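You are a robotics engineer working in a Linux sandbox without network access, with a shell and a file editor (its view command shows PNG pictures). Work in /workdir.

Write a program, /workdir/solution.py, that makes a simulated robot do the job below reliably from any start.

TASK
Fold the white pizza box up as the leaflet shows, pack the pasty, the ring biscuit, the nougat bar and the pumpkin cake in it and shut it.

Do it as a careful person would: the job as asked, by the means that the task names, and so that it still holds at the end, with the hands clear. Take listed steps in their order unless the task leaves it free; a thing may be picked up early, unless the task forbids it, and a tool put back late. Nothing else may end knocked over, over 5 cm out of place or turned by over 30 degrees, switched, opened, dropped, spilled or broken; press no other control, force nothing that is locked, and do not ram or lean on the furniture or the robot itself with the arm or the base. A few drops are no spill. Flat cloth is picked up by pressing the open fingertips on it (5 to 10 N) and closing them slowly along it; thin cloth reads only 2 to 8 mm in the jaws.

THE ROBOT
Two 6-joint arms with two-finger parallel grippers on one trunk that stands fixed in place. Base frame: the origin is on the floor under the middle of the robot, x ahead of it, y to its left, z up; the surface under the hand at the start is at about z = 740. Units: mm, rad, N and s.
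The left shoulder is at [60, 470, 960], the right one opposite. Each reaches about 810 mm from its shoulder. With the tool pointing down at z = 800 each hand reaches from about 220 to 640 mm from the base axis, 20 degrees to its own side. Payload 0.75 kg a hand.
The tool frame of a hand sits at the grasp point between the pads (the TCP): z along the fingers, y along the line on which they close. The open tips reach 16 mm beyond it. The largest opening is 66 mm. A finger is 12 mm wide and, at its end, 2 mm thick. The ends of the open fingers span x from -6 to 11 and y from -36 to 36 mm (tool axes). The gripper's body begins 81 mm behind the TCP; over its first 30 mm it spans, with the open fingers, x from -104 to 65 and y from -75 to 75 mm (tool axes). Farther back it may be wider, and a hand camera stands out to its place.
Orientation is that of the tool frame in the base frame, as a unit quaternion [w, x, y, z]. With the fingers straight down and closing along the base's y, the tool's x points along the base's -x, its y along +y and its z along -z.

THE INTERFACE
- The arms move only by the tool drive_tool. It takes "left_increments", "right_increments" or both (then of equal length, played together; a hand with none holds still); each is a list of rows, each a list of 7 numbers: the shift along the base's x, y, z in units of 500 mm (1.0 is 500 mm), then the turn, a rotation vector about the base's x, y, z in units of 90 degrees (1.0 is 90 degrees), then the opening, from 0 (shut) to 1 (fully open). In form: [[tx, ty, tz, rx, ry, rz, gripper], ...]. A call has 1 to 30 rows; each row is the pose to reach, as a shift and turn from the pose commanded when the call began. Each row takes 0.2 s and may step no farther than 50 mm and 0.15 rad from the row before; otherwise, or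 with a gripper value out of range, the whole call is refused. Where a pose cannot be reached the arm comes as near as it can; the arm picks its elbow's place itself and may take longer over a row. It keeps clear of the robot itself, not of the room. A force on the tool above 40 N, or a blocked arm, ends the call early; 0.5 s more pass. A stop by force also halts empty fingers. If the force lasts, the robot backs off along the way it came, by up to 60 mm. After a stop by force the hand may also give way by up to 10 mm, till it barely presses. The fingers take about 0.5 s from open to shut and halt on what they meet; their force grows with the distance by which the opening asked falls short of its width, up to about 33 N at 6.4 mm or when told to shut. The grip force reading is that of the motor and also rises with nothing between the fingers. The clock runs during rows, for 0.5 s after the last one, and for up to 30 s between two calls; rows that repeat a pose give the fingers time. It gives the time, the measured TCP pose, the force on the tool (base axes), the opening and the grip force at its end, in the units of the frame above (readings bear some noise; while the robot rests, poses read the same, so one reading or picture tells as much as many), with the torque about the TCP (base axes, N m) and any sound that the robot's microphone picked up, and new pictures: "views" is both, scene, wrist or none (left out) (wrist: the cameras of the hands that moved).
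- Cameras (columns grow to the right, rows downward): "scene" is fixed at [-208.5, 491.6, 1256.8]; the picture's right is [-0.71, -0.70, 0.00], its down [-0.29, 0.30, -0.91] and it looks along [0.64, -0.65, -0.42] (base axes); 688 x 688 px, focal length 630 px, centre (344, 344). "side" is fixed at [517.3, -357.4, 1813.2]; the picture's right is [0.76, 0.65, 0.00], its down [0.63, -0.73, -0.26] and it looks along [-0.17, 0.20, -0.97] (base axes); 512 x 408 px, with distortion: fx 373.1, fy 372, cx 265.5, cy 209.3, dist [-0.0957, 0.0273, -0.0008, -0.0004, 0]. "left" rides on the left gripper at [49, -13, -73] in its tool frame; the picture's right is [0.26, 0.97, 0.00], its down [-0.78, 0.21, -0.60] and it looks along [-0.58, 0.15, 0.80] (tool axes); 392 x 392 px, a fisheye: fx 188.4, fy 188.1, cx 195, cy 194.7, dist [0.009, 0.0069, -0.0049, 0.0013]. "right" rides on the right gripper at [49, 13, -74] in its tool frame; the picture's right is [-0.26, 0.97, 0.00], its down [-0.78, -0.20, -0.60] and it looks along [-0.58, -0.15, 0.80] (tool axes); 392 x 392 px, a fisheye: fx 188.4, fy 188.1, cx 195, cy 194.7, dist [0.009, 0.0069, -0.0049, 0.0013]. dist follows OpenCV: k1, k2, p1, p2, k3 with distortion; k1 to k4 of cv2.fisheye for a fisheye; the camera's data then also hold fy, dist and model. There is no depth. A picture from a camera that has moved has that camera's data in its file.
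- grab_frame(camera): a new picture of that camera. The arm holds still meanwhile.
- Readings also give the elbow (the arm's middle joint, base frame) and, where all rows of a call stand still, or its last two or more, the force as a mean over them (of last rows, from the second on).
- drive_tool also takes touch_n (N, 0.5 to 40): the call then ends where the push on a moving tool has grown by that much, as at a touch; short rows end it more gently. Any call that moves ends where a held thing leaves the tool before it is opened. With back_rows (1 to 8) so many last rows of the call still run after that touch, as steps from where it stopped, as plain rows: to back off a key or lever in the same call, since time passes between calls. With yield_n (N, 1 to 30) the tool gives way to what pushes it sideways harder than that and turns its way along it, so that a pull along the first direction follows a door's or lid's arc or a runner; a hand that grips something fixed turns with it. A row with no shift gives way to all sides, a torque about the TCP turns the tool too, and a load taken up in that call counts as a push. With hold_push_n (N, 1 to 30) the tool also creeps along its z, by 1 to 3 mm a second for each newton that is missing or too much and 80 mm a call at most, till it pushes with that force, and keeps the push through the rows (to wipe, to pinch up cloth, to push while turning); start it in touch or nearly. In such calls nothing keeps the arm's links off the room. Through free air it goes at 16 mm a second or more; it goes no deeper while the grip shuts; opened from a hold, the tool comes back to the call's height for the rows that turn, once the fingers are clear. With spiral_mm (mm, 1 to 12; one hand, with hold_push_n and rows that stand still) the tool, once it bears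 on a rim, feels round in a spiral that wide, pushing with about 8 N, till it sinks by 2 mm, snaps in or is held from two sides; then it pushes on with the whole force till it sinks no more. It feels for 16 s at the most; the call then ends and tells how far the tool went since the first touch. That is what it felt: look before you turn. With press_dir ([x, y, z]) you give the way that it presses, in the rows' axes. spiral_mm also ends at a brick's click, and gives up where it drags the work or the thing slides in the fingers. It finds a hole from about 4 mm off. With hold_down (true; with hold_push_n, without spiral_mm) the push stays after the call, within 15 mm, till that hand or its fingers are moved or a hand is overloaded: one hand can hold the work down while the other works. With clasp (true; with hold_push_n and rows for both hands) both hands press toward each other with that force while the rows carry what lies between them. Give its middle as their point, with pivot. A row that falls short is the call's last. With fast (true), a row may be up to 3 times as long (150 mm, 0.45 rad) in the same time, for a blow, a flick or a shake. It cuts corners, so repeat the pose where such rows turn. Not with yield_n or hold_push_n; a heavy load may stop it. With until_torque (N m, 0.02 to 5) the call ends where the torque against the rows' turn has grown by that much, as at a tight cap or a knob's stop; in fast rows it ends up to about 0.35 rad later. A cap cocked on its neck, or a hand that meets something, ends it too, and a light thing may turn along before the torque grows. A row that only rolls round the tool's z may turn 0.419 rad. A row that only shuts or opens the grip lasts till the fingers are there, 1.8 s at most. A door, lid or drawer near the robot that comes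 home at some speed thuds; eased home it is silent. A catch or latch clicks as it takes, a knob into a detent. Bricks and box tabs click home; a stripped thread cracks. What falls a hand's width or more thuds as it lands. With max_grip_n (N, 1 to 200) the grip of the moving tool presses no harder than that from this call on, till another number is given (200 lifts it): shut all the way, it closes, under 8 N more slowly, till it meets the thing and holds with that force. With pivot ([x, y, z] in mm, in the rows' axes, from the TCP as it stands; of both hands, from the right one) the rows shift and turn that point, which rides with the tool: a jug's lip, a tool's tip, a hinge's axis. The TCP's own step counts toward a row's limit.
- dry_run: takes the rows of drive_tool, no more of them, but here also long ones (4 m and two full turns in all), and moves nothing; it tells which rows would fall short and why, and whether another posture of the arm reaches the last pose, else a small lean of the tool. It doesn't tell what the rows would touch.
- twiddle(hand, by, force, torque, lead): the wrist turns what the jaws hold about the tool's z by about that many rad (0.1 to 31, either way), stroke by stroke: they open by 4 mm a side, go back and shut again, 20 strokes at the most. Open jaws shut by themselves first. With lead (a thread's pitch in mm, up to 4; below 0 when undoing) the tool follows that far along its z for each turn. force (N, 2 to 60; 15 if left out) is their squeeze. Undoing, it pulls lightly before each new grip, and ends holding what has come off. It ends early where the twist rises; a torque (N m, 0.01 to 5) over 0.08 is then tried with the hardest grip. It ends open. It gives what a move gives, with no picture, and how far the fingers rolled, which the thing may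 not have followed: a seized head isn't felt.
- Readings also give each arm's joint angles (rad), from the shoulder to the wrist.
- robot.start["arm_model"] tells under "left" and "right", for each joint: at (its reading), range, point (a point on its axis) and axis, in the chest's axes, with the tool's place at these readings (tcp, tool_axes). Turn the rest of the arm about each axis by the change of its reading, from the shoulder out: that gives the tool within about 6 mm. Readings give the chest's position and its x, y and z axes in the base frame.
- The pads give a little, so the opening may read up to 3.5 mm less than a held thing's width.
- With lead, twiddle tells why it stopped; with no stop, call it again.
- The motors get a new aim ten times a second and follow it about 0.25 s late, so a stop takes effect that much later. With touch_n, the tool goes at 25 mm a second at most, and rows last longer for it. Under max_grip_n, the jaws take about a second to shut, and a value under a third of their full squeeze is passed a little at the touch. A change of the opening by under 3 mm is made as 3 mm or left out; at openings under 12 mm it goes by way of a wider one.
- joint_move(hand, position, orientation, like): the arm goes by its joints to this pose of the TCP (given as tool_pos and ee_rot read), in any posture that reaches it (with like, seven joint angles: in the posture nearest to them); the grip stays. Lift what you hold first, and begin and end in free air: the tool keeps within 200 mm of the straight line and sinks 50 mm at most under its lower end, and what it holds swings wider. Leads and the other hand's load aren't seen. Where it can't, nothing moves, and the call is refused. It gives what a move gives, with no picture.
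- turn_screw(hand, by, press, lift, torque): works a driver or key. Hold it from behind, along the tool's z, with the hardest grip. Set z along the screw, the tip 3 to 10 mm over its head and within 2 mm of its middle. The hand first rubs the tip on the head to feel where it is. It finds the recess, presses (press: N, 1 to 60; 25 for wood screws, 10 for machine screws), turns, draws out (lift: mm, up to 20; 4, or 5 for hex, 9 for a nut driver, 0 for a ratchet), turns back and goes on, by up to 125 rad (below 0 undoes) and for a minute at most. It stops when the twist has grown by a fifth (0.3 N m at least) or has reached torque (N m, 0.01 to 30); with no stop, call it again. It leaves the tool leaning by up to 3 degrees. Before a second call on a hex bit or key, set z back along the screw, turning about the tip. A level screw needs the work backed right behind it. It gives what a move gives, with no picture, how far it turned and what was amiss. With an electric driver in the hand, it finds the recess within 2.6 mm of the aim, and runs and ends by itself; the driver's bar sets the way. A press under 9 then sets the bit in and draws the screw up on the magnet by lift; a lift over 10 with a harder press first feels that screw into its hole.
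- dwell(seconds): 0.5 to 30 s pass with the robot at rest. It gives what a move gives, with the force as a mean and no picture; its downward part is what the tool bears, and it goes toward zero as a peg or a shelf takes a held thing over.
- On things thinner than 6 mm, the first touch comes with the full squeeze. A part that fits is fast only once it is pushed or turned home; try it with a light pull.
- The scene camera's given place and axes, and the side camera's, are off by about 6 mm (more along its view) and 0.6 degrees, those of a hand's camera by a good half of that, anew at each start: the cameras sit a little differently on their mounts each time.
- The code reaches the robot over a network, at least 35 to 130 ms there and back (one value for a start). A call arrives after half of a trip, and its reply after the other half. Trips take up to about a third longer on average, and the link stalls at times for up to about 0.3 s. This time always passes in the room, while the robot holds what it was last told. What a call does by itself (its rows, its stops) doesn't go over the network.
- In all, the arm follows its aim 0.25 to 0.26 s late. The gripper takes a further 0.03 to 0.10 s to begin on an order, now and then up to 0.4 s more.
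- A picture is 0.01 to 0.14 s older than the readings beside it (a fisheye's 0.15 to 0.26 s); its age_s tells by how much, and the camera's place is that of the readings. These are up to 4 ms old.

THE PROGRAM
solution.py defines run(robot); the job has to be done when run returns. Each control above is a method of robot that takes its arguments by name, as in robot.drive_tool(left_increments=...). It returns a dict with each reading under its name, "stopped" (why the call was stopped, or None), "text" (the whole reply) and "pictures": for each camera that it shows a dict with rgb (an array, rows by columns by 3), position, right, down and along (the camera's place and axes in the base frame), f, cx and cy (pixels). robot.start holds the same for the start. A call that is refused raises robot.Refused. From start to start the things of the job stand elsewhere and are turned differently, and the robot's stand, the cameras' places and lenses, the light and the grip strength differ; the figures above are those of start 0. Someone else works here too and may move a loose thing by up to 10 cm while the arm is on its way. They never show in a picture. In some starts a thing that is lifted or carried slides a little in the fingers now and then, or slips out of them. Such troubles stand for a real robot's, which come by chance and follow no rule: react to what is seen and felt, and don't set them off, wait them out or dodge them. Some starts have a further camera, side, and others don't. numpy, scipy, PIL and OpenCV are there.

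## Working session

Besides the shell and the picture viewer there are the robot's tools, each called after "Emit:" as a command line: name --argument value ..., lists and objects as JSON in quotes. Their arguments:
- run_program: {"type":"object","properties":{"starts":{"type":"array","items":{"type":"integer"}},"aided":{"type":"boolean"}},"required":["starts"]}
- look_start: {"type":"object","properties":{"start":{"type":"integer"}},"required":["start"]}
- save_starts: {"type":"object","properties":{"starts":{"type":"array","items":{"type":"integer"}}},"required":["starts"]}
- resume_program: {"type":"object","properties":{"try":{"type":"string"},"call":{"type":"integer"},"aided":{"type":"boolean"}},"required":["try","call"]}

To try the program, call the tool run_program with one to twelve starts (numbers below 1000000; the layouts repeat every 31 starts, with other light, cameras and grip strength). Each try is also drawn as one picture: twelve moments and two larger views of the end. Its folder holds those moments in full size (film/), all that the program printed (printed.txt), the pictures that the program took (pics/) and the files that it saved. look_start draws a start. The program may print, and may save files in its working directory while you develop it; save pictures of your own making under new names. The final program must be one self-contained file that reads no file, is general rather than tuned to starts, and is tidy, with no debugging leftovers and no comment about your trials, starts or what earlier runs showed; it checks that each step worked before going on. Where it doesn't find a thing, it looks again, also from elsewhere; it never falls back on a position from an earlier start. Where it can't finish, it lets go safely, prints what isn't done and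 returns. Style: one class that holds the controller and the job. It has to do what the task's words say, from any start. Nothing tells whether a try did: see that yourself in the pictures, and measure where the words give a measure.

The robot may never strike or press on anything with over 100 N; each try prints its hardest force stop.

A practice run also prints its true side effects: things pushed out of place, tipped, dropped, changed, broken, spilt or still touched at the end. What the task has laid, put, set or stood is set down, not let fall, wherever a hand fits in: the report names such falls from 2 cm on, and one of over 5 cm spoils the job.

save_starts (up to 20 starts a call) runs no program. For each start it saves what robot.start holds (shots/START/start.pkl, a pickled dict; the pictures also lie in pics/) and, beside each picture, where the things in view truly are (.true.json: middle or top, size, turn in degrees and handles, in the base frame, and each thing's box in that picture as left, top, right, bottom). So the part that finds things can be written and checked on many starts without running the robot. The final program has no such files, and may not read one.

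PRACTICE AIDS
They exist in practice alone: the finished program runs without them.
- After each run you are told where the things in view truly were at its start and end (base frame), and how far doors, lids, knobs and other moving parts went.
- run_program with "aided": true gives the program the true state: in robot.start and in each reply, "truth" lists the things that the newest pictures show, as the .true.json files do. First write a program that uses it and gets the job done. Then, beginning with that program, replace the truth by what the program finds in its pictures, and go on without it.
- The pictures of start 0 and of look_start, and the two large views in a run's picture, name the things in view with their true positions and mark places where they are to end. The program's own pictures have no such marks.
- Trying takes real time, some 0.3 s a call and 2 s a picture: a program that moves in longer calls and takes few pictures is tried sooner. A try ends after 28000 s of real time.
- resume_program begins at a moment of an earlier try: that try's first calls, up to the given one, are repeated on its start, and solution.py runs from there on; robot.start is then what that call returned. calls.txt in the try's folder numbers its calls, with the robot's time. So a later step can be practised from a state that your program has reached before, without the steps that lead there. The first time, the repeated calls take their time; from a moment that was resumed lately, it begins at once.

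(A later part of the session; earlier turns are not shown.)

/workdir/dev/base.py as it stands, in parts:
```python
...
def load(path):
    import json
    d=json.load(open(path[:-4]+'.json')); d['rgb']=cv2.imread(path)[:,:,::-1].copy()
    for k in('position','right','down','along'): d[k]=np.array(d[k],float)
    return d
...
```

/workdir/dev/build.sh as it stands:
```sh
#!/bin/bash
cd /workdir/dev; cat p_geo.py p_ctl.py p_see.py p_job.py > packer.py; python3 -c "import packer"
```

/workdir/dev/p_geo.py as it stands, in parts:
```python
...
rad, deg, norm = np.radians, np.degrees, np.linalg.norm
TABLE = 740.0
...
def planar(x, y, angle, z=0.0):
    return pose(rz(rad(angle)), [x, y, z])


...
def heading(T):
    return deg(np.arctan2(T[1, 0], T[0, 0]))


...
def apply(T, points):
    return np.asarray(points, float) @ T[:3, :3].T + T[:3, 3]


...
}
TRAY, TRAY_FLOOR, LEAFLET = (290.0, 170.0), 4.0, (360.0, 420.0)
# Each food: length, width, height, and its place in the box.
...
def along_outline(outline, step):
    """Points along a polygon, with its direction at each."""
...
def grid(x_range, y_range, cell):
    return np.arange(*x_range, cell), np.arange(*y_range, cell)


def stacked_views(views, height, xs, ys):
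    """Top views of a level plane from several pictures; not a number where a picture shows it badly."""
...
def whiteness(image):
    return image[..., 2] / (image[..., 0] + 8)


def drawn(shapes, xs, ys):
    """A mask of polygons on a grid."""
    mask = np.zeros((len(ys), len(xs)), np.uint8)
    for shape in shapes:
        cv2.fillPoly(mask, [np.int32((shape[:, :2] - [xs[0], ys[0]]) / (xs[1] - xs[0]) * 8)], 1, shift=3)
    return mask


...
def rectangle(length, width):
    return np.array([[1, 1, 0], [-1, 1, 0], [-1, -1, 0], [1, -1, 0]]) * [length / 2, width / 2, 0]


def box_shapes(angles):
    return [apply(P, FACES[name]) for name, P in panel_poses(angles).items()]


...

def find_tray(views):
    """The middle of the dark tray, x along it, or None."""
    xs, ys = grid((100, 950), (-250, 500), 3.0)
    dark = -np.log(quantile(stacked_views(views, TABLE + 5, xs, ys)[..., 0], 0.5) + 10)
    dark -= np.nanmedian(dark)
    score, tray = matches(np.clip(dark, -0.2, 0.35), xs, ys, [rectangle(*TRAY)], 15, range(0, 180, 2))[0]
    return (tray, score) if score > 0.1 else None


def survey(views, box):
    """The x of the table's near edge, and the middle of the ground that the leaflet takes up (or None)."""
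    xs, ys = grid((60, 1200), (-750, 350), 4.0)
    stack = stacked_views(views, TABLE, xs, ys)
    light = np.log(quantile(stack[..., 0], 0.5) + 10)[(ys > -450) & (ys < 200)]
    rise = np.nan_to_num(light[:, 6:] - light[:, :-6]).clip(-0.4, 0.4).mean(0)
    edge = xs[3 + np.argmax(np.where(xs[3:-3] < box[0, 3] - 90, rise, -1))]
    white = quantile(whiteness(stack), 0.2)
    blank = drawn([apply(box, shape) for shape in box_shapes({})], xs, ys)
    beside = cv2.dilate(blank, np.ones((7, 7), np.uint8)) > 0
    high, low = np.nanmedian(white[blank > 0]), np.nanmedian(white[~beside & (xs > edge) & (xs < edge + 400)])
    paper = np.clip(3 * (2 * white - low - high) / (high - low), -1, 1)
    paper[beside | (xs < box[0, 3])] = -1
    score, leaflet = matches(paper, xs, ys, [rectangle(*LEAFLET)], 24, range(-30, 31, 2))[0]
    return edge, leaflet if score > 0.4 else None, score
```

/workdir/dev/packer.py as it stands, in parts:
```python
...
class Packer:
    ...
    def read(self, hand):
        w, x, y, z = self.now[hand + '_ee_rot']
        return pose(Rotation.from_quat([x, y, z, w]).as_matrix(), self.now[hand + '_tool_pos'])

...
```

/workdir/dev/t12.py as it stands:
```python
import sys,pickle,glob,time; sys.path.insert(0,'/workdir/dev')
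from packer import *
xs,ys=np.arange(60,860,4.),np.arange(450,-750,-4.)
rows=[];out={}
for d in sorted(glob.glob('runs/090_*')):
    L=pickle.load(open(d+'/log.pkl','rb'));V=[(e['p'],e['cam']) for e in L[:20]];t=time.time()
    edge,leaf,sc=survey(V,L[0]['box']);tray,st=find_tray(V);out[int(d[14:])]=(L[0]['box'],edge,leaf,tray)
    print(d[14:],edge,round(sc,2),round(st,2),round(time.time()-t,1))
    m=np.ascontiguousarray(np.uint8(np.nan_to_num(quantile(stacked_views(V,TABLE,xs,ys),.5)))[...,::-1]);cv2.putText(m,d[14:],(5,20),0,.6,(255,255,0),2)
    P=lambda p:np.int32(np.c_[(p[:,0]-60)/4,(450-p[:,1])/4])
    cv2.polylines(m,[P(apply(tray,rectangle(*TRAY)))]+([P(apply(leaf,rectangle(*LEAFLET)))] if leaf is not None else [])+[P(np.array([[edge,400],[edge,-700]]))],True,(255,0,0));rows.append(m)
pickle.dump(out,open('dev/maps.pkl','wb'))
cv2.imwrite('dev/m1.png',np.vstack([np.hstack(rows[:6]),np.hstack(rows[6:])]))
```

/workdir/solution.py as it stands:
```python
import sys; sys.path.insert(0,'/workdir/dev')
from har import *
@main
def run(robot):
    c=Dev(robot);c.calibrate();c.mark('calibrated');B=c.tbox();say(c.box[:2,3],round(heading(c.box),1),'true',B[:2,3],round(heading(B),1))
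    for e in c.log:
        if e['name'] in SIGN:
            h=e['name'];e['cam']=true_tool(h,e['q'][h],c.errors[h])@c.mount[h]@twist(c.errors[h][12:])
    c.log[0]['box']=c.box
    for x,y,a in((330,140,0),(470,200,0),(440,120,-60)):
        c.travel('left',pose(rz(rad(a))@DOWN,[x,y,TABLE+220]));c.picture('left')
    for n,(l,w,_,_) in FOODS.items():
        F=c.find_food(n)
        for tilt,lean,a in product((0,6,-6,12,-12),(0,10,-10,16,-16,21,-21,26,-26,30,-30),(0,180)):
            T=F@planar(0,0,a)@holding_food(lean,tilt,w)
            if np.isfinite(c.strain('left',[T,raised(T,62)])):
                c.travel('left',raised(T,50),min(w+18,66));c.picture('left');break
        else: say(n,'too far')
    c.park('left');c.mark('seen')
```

View /workdir/dev/m1.png

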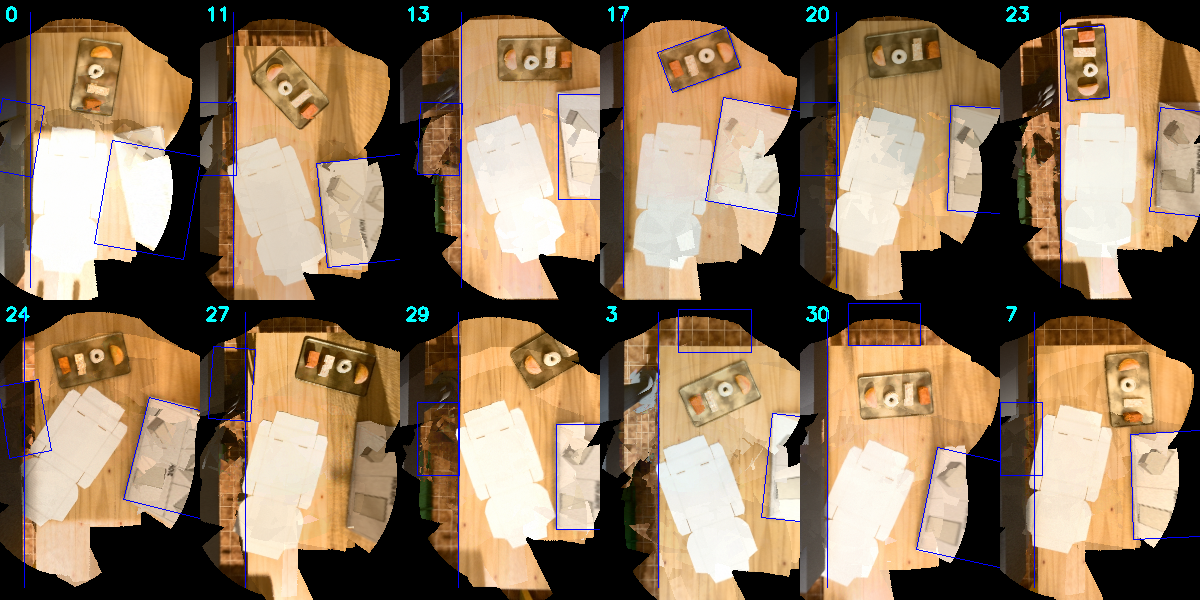

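```bash
cd /workdir; python3 - <<'E'
s=open('dev/p_geo.py').read()
a=s.index("def find_tray(")
s=s[:a]+'''def edge_field(stack, faint):
    """Where top views agree on an edge: its direction of rise as a complex number, at most 1 in size."""
    down, across = np.gradient(stack, axis=(1, 2))
    rise = np.nan_to_num(across + 1j * down)
    return (rise / (np.abs(rise) + faint)).sum(0) / (np.isfinite(across + down).sum(0) + 0.5)


def match_outline(field, xs, ys, points, directions, angles, order=1):
    """The place where an outline lies best on an edge field that rises inward, and its score.

    With order 2 the field holds doubled directions, which are the same for a rise and a fall.
    """
    cell = xs[1] - xs[0]
    half, best = int(norm(points, axis=1).max() / cell) + 2, (-1, None)
    parts = [cv2.GaussianBlur(np.float32(part), (0, 0), 0.7) for part in (field.real, field.imag)]
    for angle in angles:
        turn, kernel = np.exp(1j * rad(angle)), np.zeros((2 * half + 1,) * 2, complex)
        at = points @ [1, 1j] * turn / cell
        np.add.at(kernel, (np.int32(at.imag + half + 0.5), np.int32(at.real + half + 0.5)),
                  (directions @ [1j, -1] * turn) ** order / len(points))
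        score = sum(cv2.filter2D(part, -1, np.float32(weights), borderType=cv2.BORDER_CONSTANT)
                    for part, weights in zip(parts, (kernel.real, kernel.imag)))
        row, column = np.unravel_index(np.argmax(score), score.shape)
        if score[row, column] > best[0]:
            best = (score[row, column], planar(xs[column], ys[row], angle, TABLE))
    return best


def find_tray(views):
    """The middle of the dark tray, x along it, or None."""
    xs, ys = grid((100, 950), (-250, 500), 4.0)
    field = edge_field(-np.log(stacked_views(views, TABLE + 7, xs, ys)[..., 0] + 10), 0.1)
    score, tray = match_outline(field, xs, ys, *along_outline(rectangle(*TRAY)[:, :2], 4), range(0, 180, 2))
    return (tray, score) if score > 0.1 else None


def survey(views, box):
    """The x of the table's near edge, and the middle of the leaflet's foot (x pointing behind it) or None."""
    xs, ys = grid((60, 1000), (-750, 350), 4.0)
    stack = stacked_views(views, TABLE, xs, ys)
    rise = edge_field(np.log(stack[..., 0] + 10), 0.1).real[(ys > -450) & (ys < 200)].mean(0)
    edge = xs[np.argmax(np.convolve(rise, np.ones(3), 'same') * (xs < box[0, 3] - 90))]
    blank = cv2.dilate(drawn([apply(box, shape) for shape in box_shapes({})], xs, ys), np.ones((3, 3), np.uint8))
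    field = edge_field(whiteness(stack), 0.04) * (blank == 0) * (xs > box[0, 3])
    points, directions = along_outline(rectangle(LEAFLET, LEAFLET)[:, :2] + [LEAFLET / 2, 0], 4)
    low = points[:, 0] < 40
    score, leaflet = match_outline(field, xs, ys, points[low], directions[low], range(-45, 46))
    return edge, leaflet if score > 0.1 else None, score
'''
s=s.replace("(360.0, 420.0)","420.0")
open('dev/p_geo.py','w').write(s)
s=open('dev/t12.py').read().replace("rectangle(*LEAFLET)","rectangle(100,420)+[50,0,0]");open('dev/t12.py','w').write(s)
E
dev/build.sh; python3 dev/t12.py
```

```text
0 188.0 0.5 0.2 1.3
11 200.0 0.58 0.26 1.2
13 300.0 0.57 0.23 1.2
17 156.0 0.55 0.34 1.2
20 212.0 0.54 0.32 1.3
23 300.0 0.51 0.36 1.3
24 148.0 0.61 0.31 1.2
27 248.0 0.48 0.25 1.2
29 296.0 0.57 0.21 1.2
3 296.0 0.54 0.24 1.3
30 172.0 0.58 0.25 1.3
7 208.0 0.58 0.23 1.3
```

View /workdir/dev/m1.png

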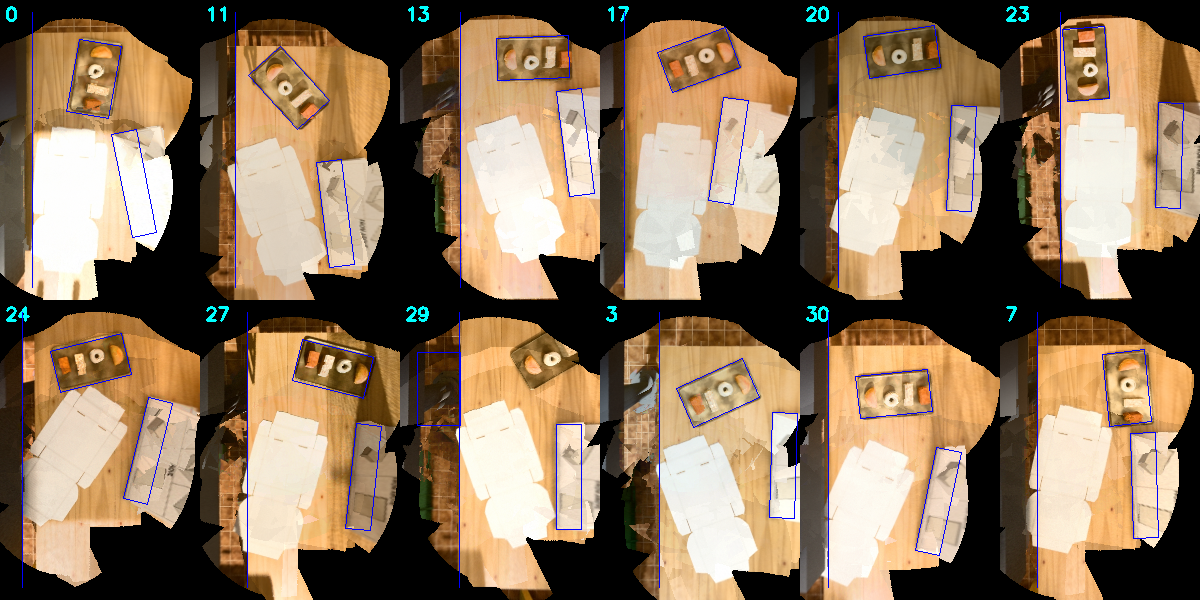

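```bash
cd /workdir; python3 - <<'E'
s=open('dev/p_geo.py').read()
a=s.index("        turn, kernel = np.exp(");b=s.index("        row, column = np.unravel_index(np.argmax(score), score.shape)\n        if score")
s=s[:a]+'''        turn, score = np.exp(1j * rad(angle)), np.inf
        for part in np.array_split(np.arange(len(points)), 2):
            at, kernel = points[part] @ [1, 1j] * turn / cell, np.zeros((2 * half + 1,) * 2, complex)
            np.add.at(kernel, (np.int32(at.imag + half + 0.5), np.int32(at.real + half + 0.5)),
                      (directions[part] @ [1j, -1] * turn) ** order / len(part))
            score = np.minimum(score, sum(cv2.filter2D(image, -1, np.float32(weights), borderType=cv2.BORDER_CONSTANT)
                                          for image, weights in zip(images, (kernel.real, kernel.imag))))
'''+s[b:]
s=s.replace("    parts = [cv2.GaussianBlur(np.float32(part), (0, 0), 0.7) for part in (field.real, field.imag)]","    images = [cv2.GaussianBlur(np.float32(image), (0, 0), 0.7) for image in (field.real, field.imag)]")
s=s.replace('''"""The place where an outline lies best on an edge field that rises inward, and its score.
''','''"""Score and place where an outline lies best on an edge field that rises inward; its worse half counts.
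''')
open('dev/p_geo.py','w').write(s)
s=open('dev/t12.py').read().replace("L[:20]","L[:23]");open('dev/t12.py','w').write(s)
E
dev/build.sh; python3 dev/t12.py; python3 - <<'E'
import pickle,sys;sys.path.insert(0,'/workdir/dev')
from packer import *
M=pickle.load(open('/workdir/dev/maps.pkl','rb'))
for s,(B,e,l,t) in M.items():
    T=pickle.load(open(f'/workdir/runs/090_start{s}/log.pkl','rb'))[-1]['truth'].get('baking sheet')
    print(s,t[:2,3],round(heading(t)),T and (T['centre'][:2],(T['yaw']+90)%180),l[:2,3],round(heading(l)))
E
```

```text
0 188.0 0.47 0.23 2.4
11 200.0 0.56 0.25 2.4
13 300.0 0.59 0.25 2.2
17 156.0 0.53 0.37 2.2
20 212.0 0.53 0.36 2.3
23 296.0 0.51 0.37 2.3
24 148.0 0.61 0.33 2.2
27 248.0 0.46 0.27 2.3
29 296.0 0.56 0.28 2.2
3 296.0 0.55 0.21 2.2
30 172.0 0.58 0.25 2.3
7 208.0 0.55 0.2 2.1
0 [440. 146.] 82 ([440.0, 139.0], 81.0) [ 548. -298.] 11
11 [416.  98.] 132 ([416.0, 96.0], 133.0) [ 552. -410.] 7
13 [592. 218.] 2 ([600.0, 205.0], 0.0) [ 712. -126.] 7
17 [456. 210.] 20 ([465.0, 203.0], 20.0) [ 520. -150.] -7
20 [468. 242.] 8 ([458.0, 237.0], 7.0) [ 656. -182.] -3
23 [404. 198.] 94 ([414.0, 188.0], 92.0) [ 688. -170.] -2
24 [420. 210.] 12 ([428.0, 204.0], 12.0) [ 604. -142.] -14
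27 [596. 186.] 164 ([599.0, 178.0], 165.0) [ 668. -250.] -6
29 [660. 238.] 30 ([659.0, 242.0], 31.0) [ 684. -258.] 0
3 [532.  78.] 24 ([538.0, 81.0], 25.0) [ 744. -206.] -1
30 [440.  74.] 4 ([436.0, 69.0], 5.0) [ 564. -346.] -12
7 [568.  98.] 96 ([566.0, 92.0], 95.0) [ 588. -294.] 2
```

```bash
cd /workdir; grep -h "c.fold\|fold_ear\|press_ear\|nudge" runs/06[0-9]_start1/solution.py runs/07[0-9]_start1/solution.py runs/08[0-4]_start1/solution.py | cut -c1-200 | sort | uniq; grep -l "left side',\|side',50" runs/0[5-8]*/solution.py; tail -22 runs/083_start1/out.txt | cut -c1-160
```

```text
    c.fold('front wall',51.7,86,3);c.mark('F2');c.tell('end',h,'front wall')
    c.fold('front wall',51.7,86,3);c.mark('F2');c.tell('end',h,'front wall');c.picture('right')
    c.fold('front wall',51.7,88,3);c.mark('F2');c.tell('end',h,'front wall')
    c.fold('left lid wing',43.9,150,4);c.picture('right');c.mark('Lw')
    c.fold('left lid wing',43.9,155,5);c.picture('right');c.mark('Lw')
    c.fold('left lid wing',43.9,168,4);c.picture('right');c.mark('Lw')
    c.fold('left side',WALL,153,6);c.mark('L');c.fold('right side',WALL,158,6);c.mark('R')
    c.fold('lid flap',42,125,0);c.picture('right');c.mark('P');c.tell('end',h,'front wall')
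    c.fold('lid flap',42,160,4);c.picture('right');c.mark('P');c.tell('end',h,name)
    c.fold('lid flap',42,160,5);c.picture('right');c.mark('P');c.tell('end',h,'front wall')
    c.fold('right lid wing',43.9,150,4);c.picture('right');c.mark('Rw')
    c.fold('right lid wing',43.9,155,5);c.picture('right');c.mark('Rw')
    c.fold('right lid wing',43.9,168,4);c.picture('right');c.mark('Rw')
    c.fold('wall top',55.1,155,5);c.mark('F1')
    c.fold('wall top',55.1,155,5);c.mark('F1');c.picture('right')
    c.fold_ear('left front ear')
    c.locate();c.fold('wall top',55.1,155,5);c.mark('F1');say(c.angles['wall top'])
    c.mark('ears');c.nudge('left side');c.nudge('right side');c.tell('end',h,'front wall');c.mark('nudged')
    c.nudge('left side');c.nudge('right side');c.mark('nudged')
    c.nudge('left side');c.nudge('right side');c.tell('end',h,'front wall');c.mark('nudged')
    c.press_ear('left back ear',12);c.picture('right');c.tell('end',h,'back wall')
    c.press_ear('right back ear',20);c.picture('right');c.tell('end',h,'back wall');c.mark('ears')
    for n in('left front ear','right front ear','left back ear','right back ear'): c.fold_ear(n);c.tell('ear',h,'front wall')
    for n in('left front ear','right front ear','left back ear','right back ear'): c.fold_ear(n);c.tell('ear',h,'front wall');c.picture('right')
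    for n in('right back ear','left back ear','right front ear','left front ear'): c.fold_ear(n);c.tell('ear',h,'front wall');c.picture('right')
runs/063_start1/solution.py
[30 22  0] [26.  55.5  4.1] [36.3 37.5  2.7] g 20.8 0.0 F [ 5.  3. 16.] Ls89 Rs89 Lb79 Rb74 Lw95 Rw95 box [ 399.9 -206.1] 4
[70 24  0] [12.7 45.3  4.2] [34.3 37.3  2.7] g 23.0 0.1 F [-1.  0. 22.] Ls89 Rs89 Lb94 Rb74 Lw95 Rw95 box [ 399.8 -206.6] 4
[72 45  0] [-7.4 51.   5.6] [34.8 37.   2.8] g 44.5 0.1 F [-3. -1. 23.] Ls89 Rs89 Lb135 Rb74 Lw95 Rw95 box [ 398.2 -208.2] 5
[68 64  0] [-24.2  59.6   6.1] [34.9 36.9  2.8] g 63.4 0.1 F [-0. -0. 21.] Ls89 Rs89 Lb169 Rb74 Lw95 Rw95 box [ 398.2 -209. ] 5
[66 64 12] [-24.4  53.9   8.6] [36.4 36.2  4.3] g 63.4 0.1 F [-12.  -1.  23.] Ls89 Rs89 Lb172 Rb74 Lw95 Rw95 box [ 413.7 -198.4] -2
end [28.6 45.9 78.4] [39.4 41.3 77.7] g 11.8 0.1 F [ 4.  1. -1.] Ls89 Rs89 Lb102 Rb74 Lw95 Rw95 box [ 414.5 -199.1] -2
[30 22  0] [ 26.5 -53.6   4.1] [ 36.9 -34.9   2.8] g 21.4 0.2 F [-0. -1. 21.] Ls89 Rs89 Lb102 Rb88 Lw95 Rw95 box [ 414.  -198.9] -2
[70 24  0] [ 15.8 -42.5   4.2] [ 39.1 -33.6   2.8] g 25.0 0.5 F [ 9.  1. 17.] Ls89 Rs89 Lb102 Rb91 Lw95 Rw95 box [ 414.  -198.9] -2
[72 45  0] [ -3.5 -48.9   5.7] [ 39.2 -33.8   2.9] g 45.4 0.0 F [ 2. -1. 20.] Ls89 Rs89 Lb102 Rb122 Lw95 Rw95 box [ 414.  -199.1] -2
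[68 64  0] [-20.3 -58.7   6.4] [ 39.  -34.    2.8] g 64.3 0.0 F [ 4. -1. 16.] Ls89 Rs89 Lb102 Rb159 Lw95 Rw95 box [ 414.  -199.1] -2
[66 64 20] [-18.7 -51.6   9.8] [ 41.6 -32.5   5.3] g 63.4 0.2 F [ 6.  1. 15.] Ls89 Rs89 Lb102 Rb172 Lw95 Rw95 box [ 397.1 -192.5] 3
end [ 30.8 -34.7  77.6] [ 42.2 -29.6  76.9] g 12.5 0.0 F [ 2.  0. -2.] Ls89 Rs89 Lb101 Rb101 Lw95 Rw95 box [ 393.4 -191.1] 4
MARK ears 439 t 903.4
```

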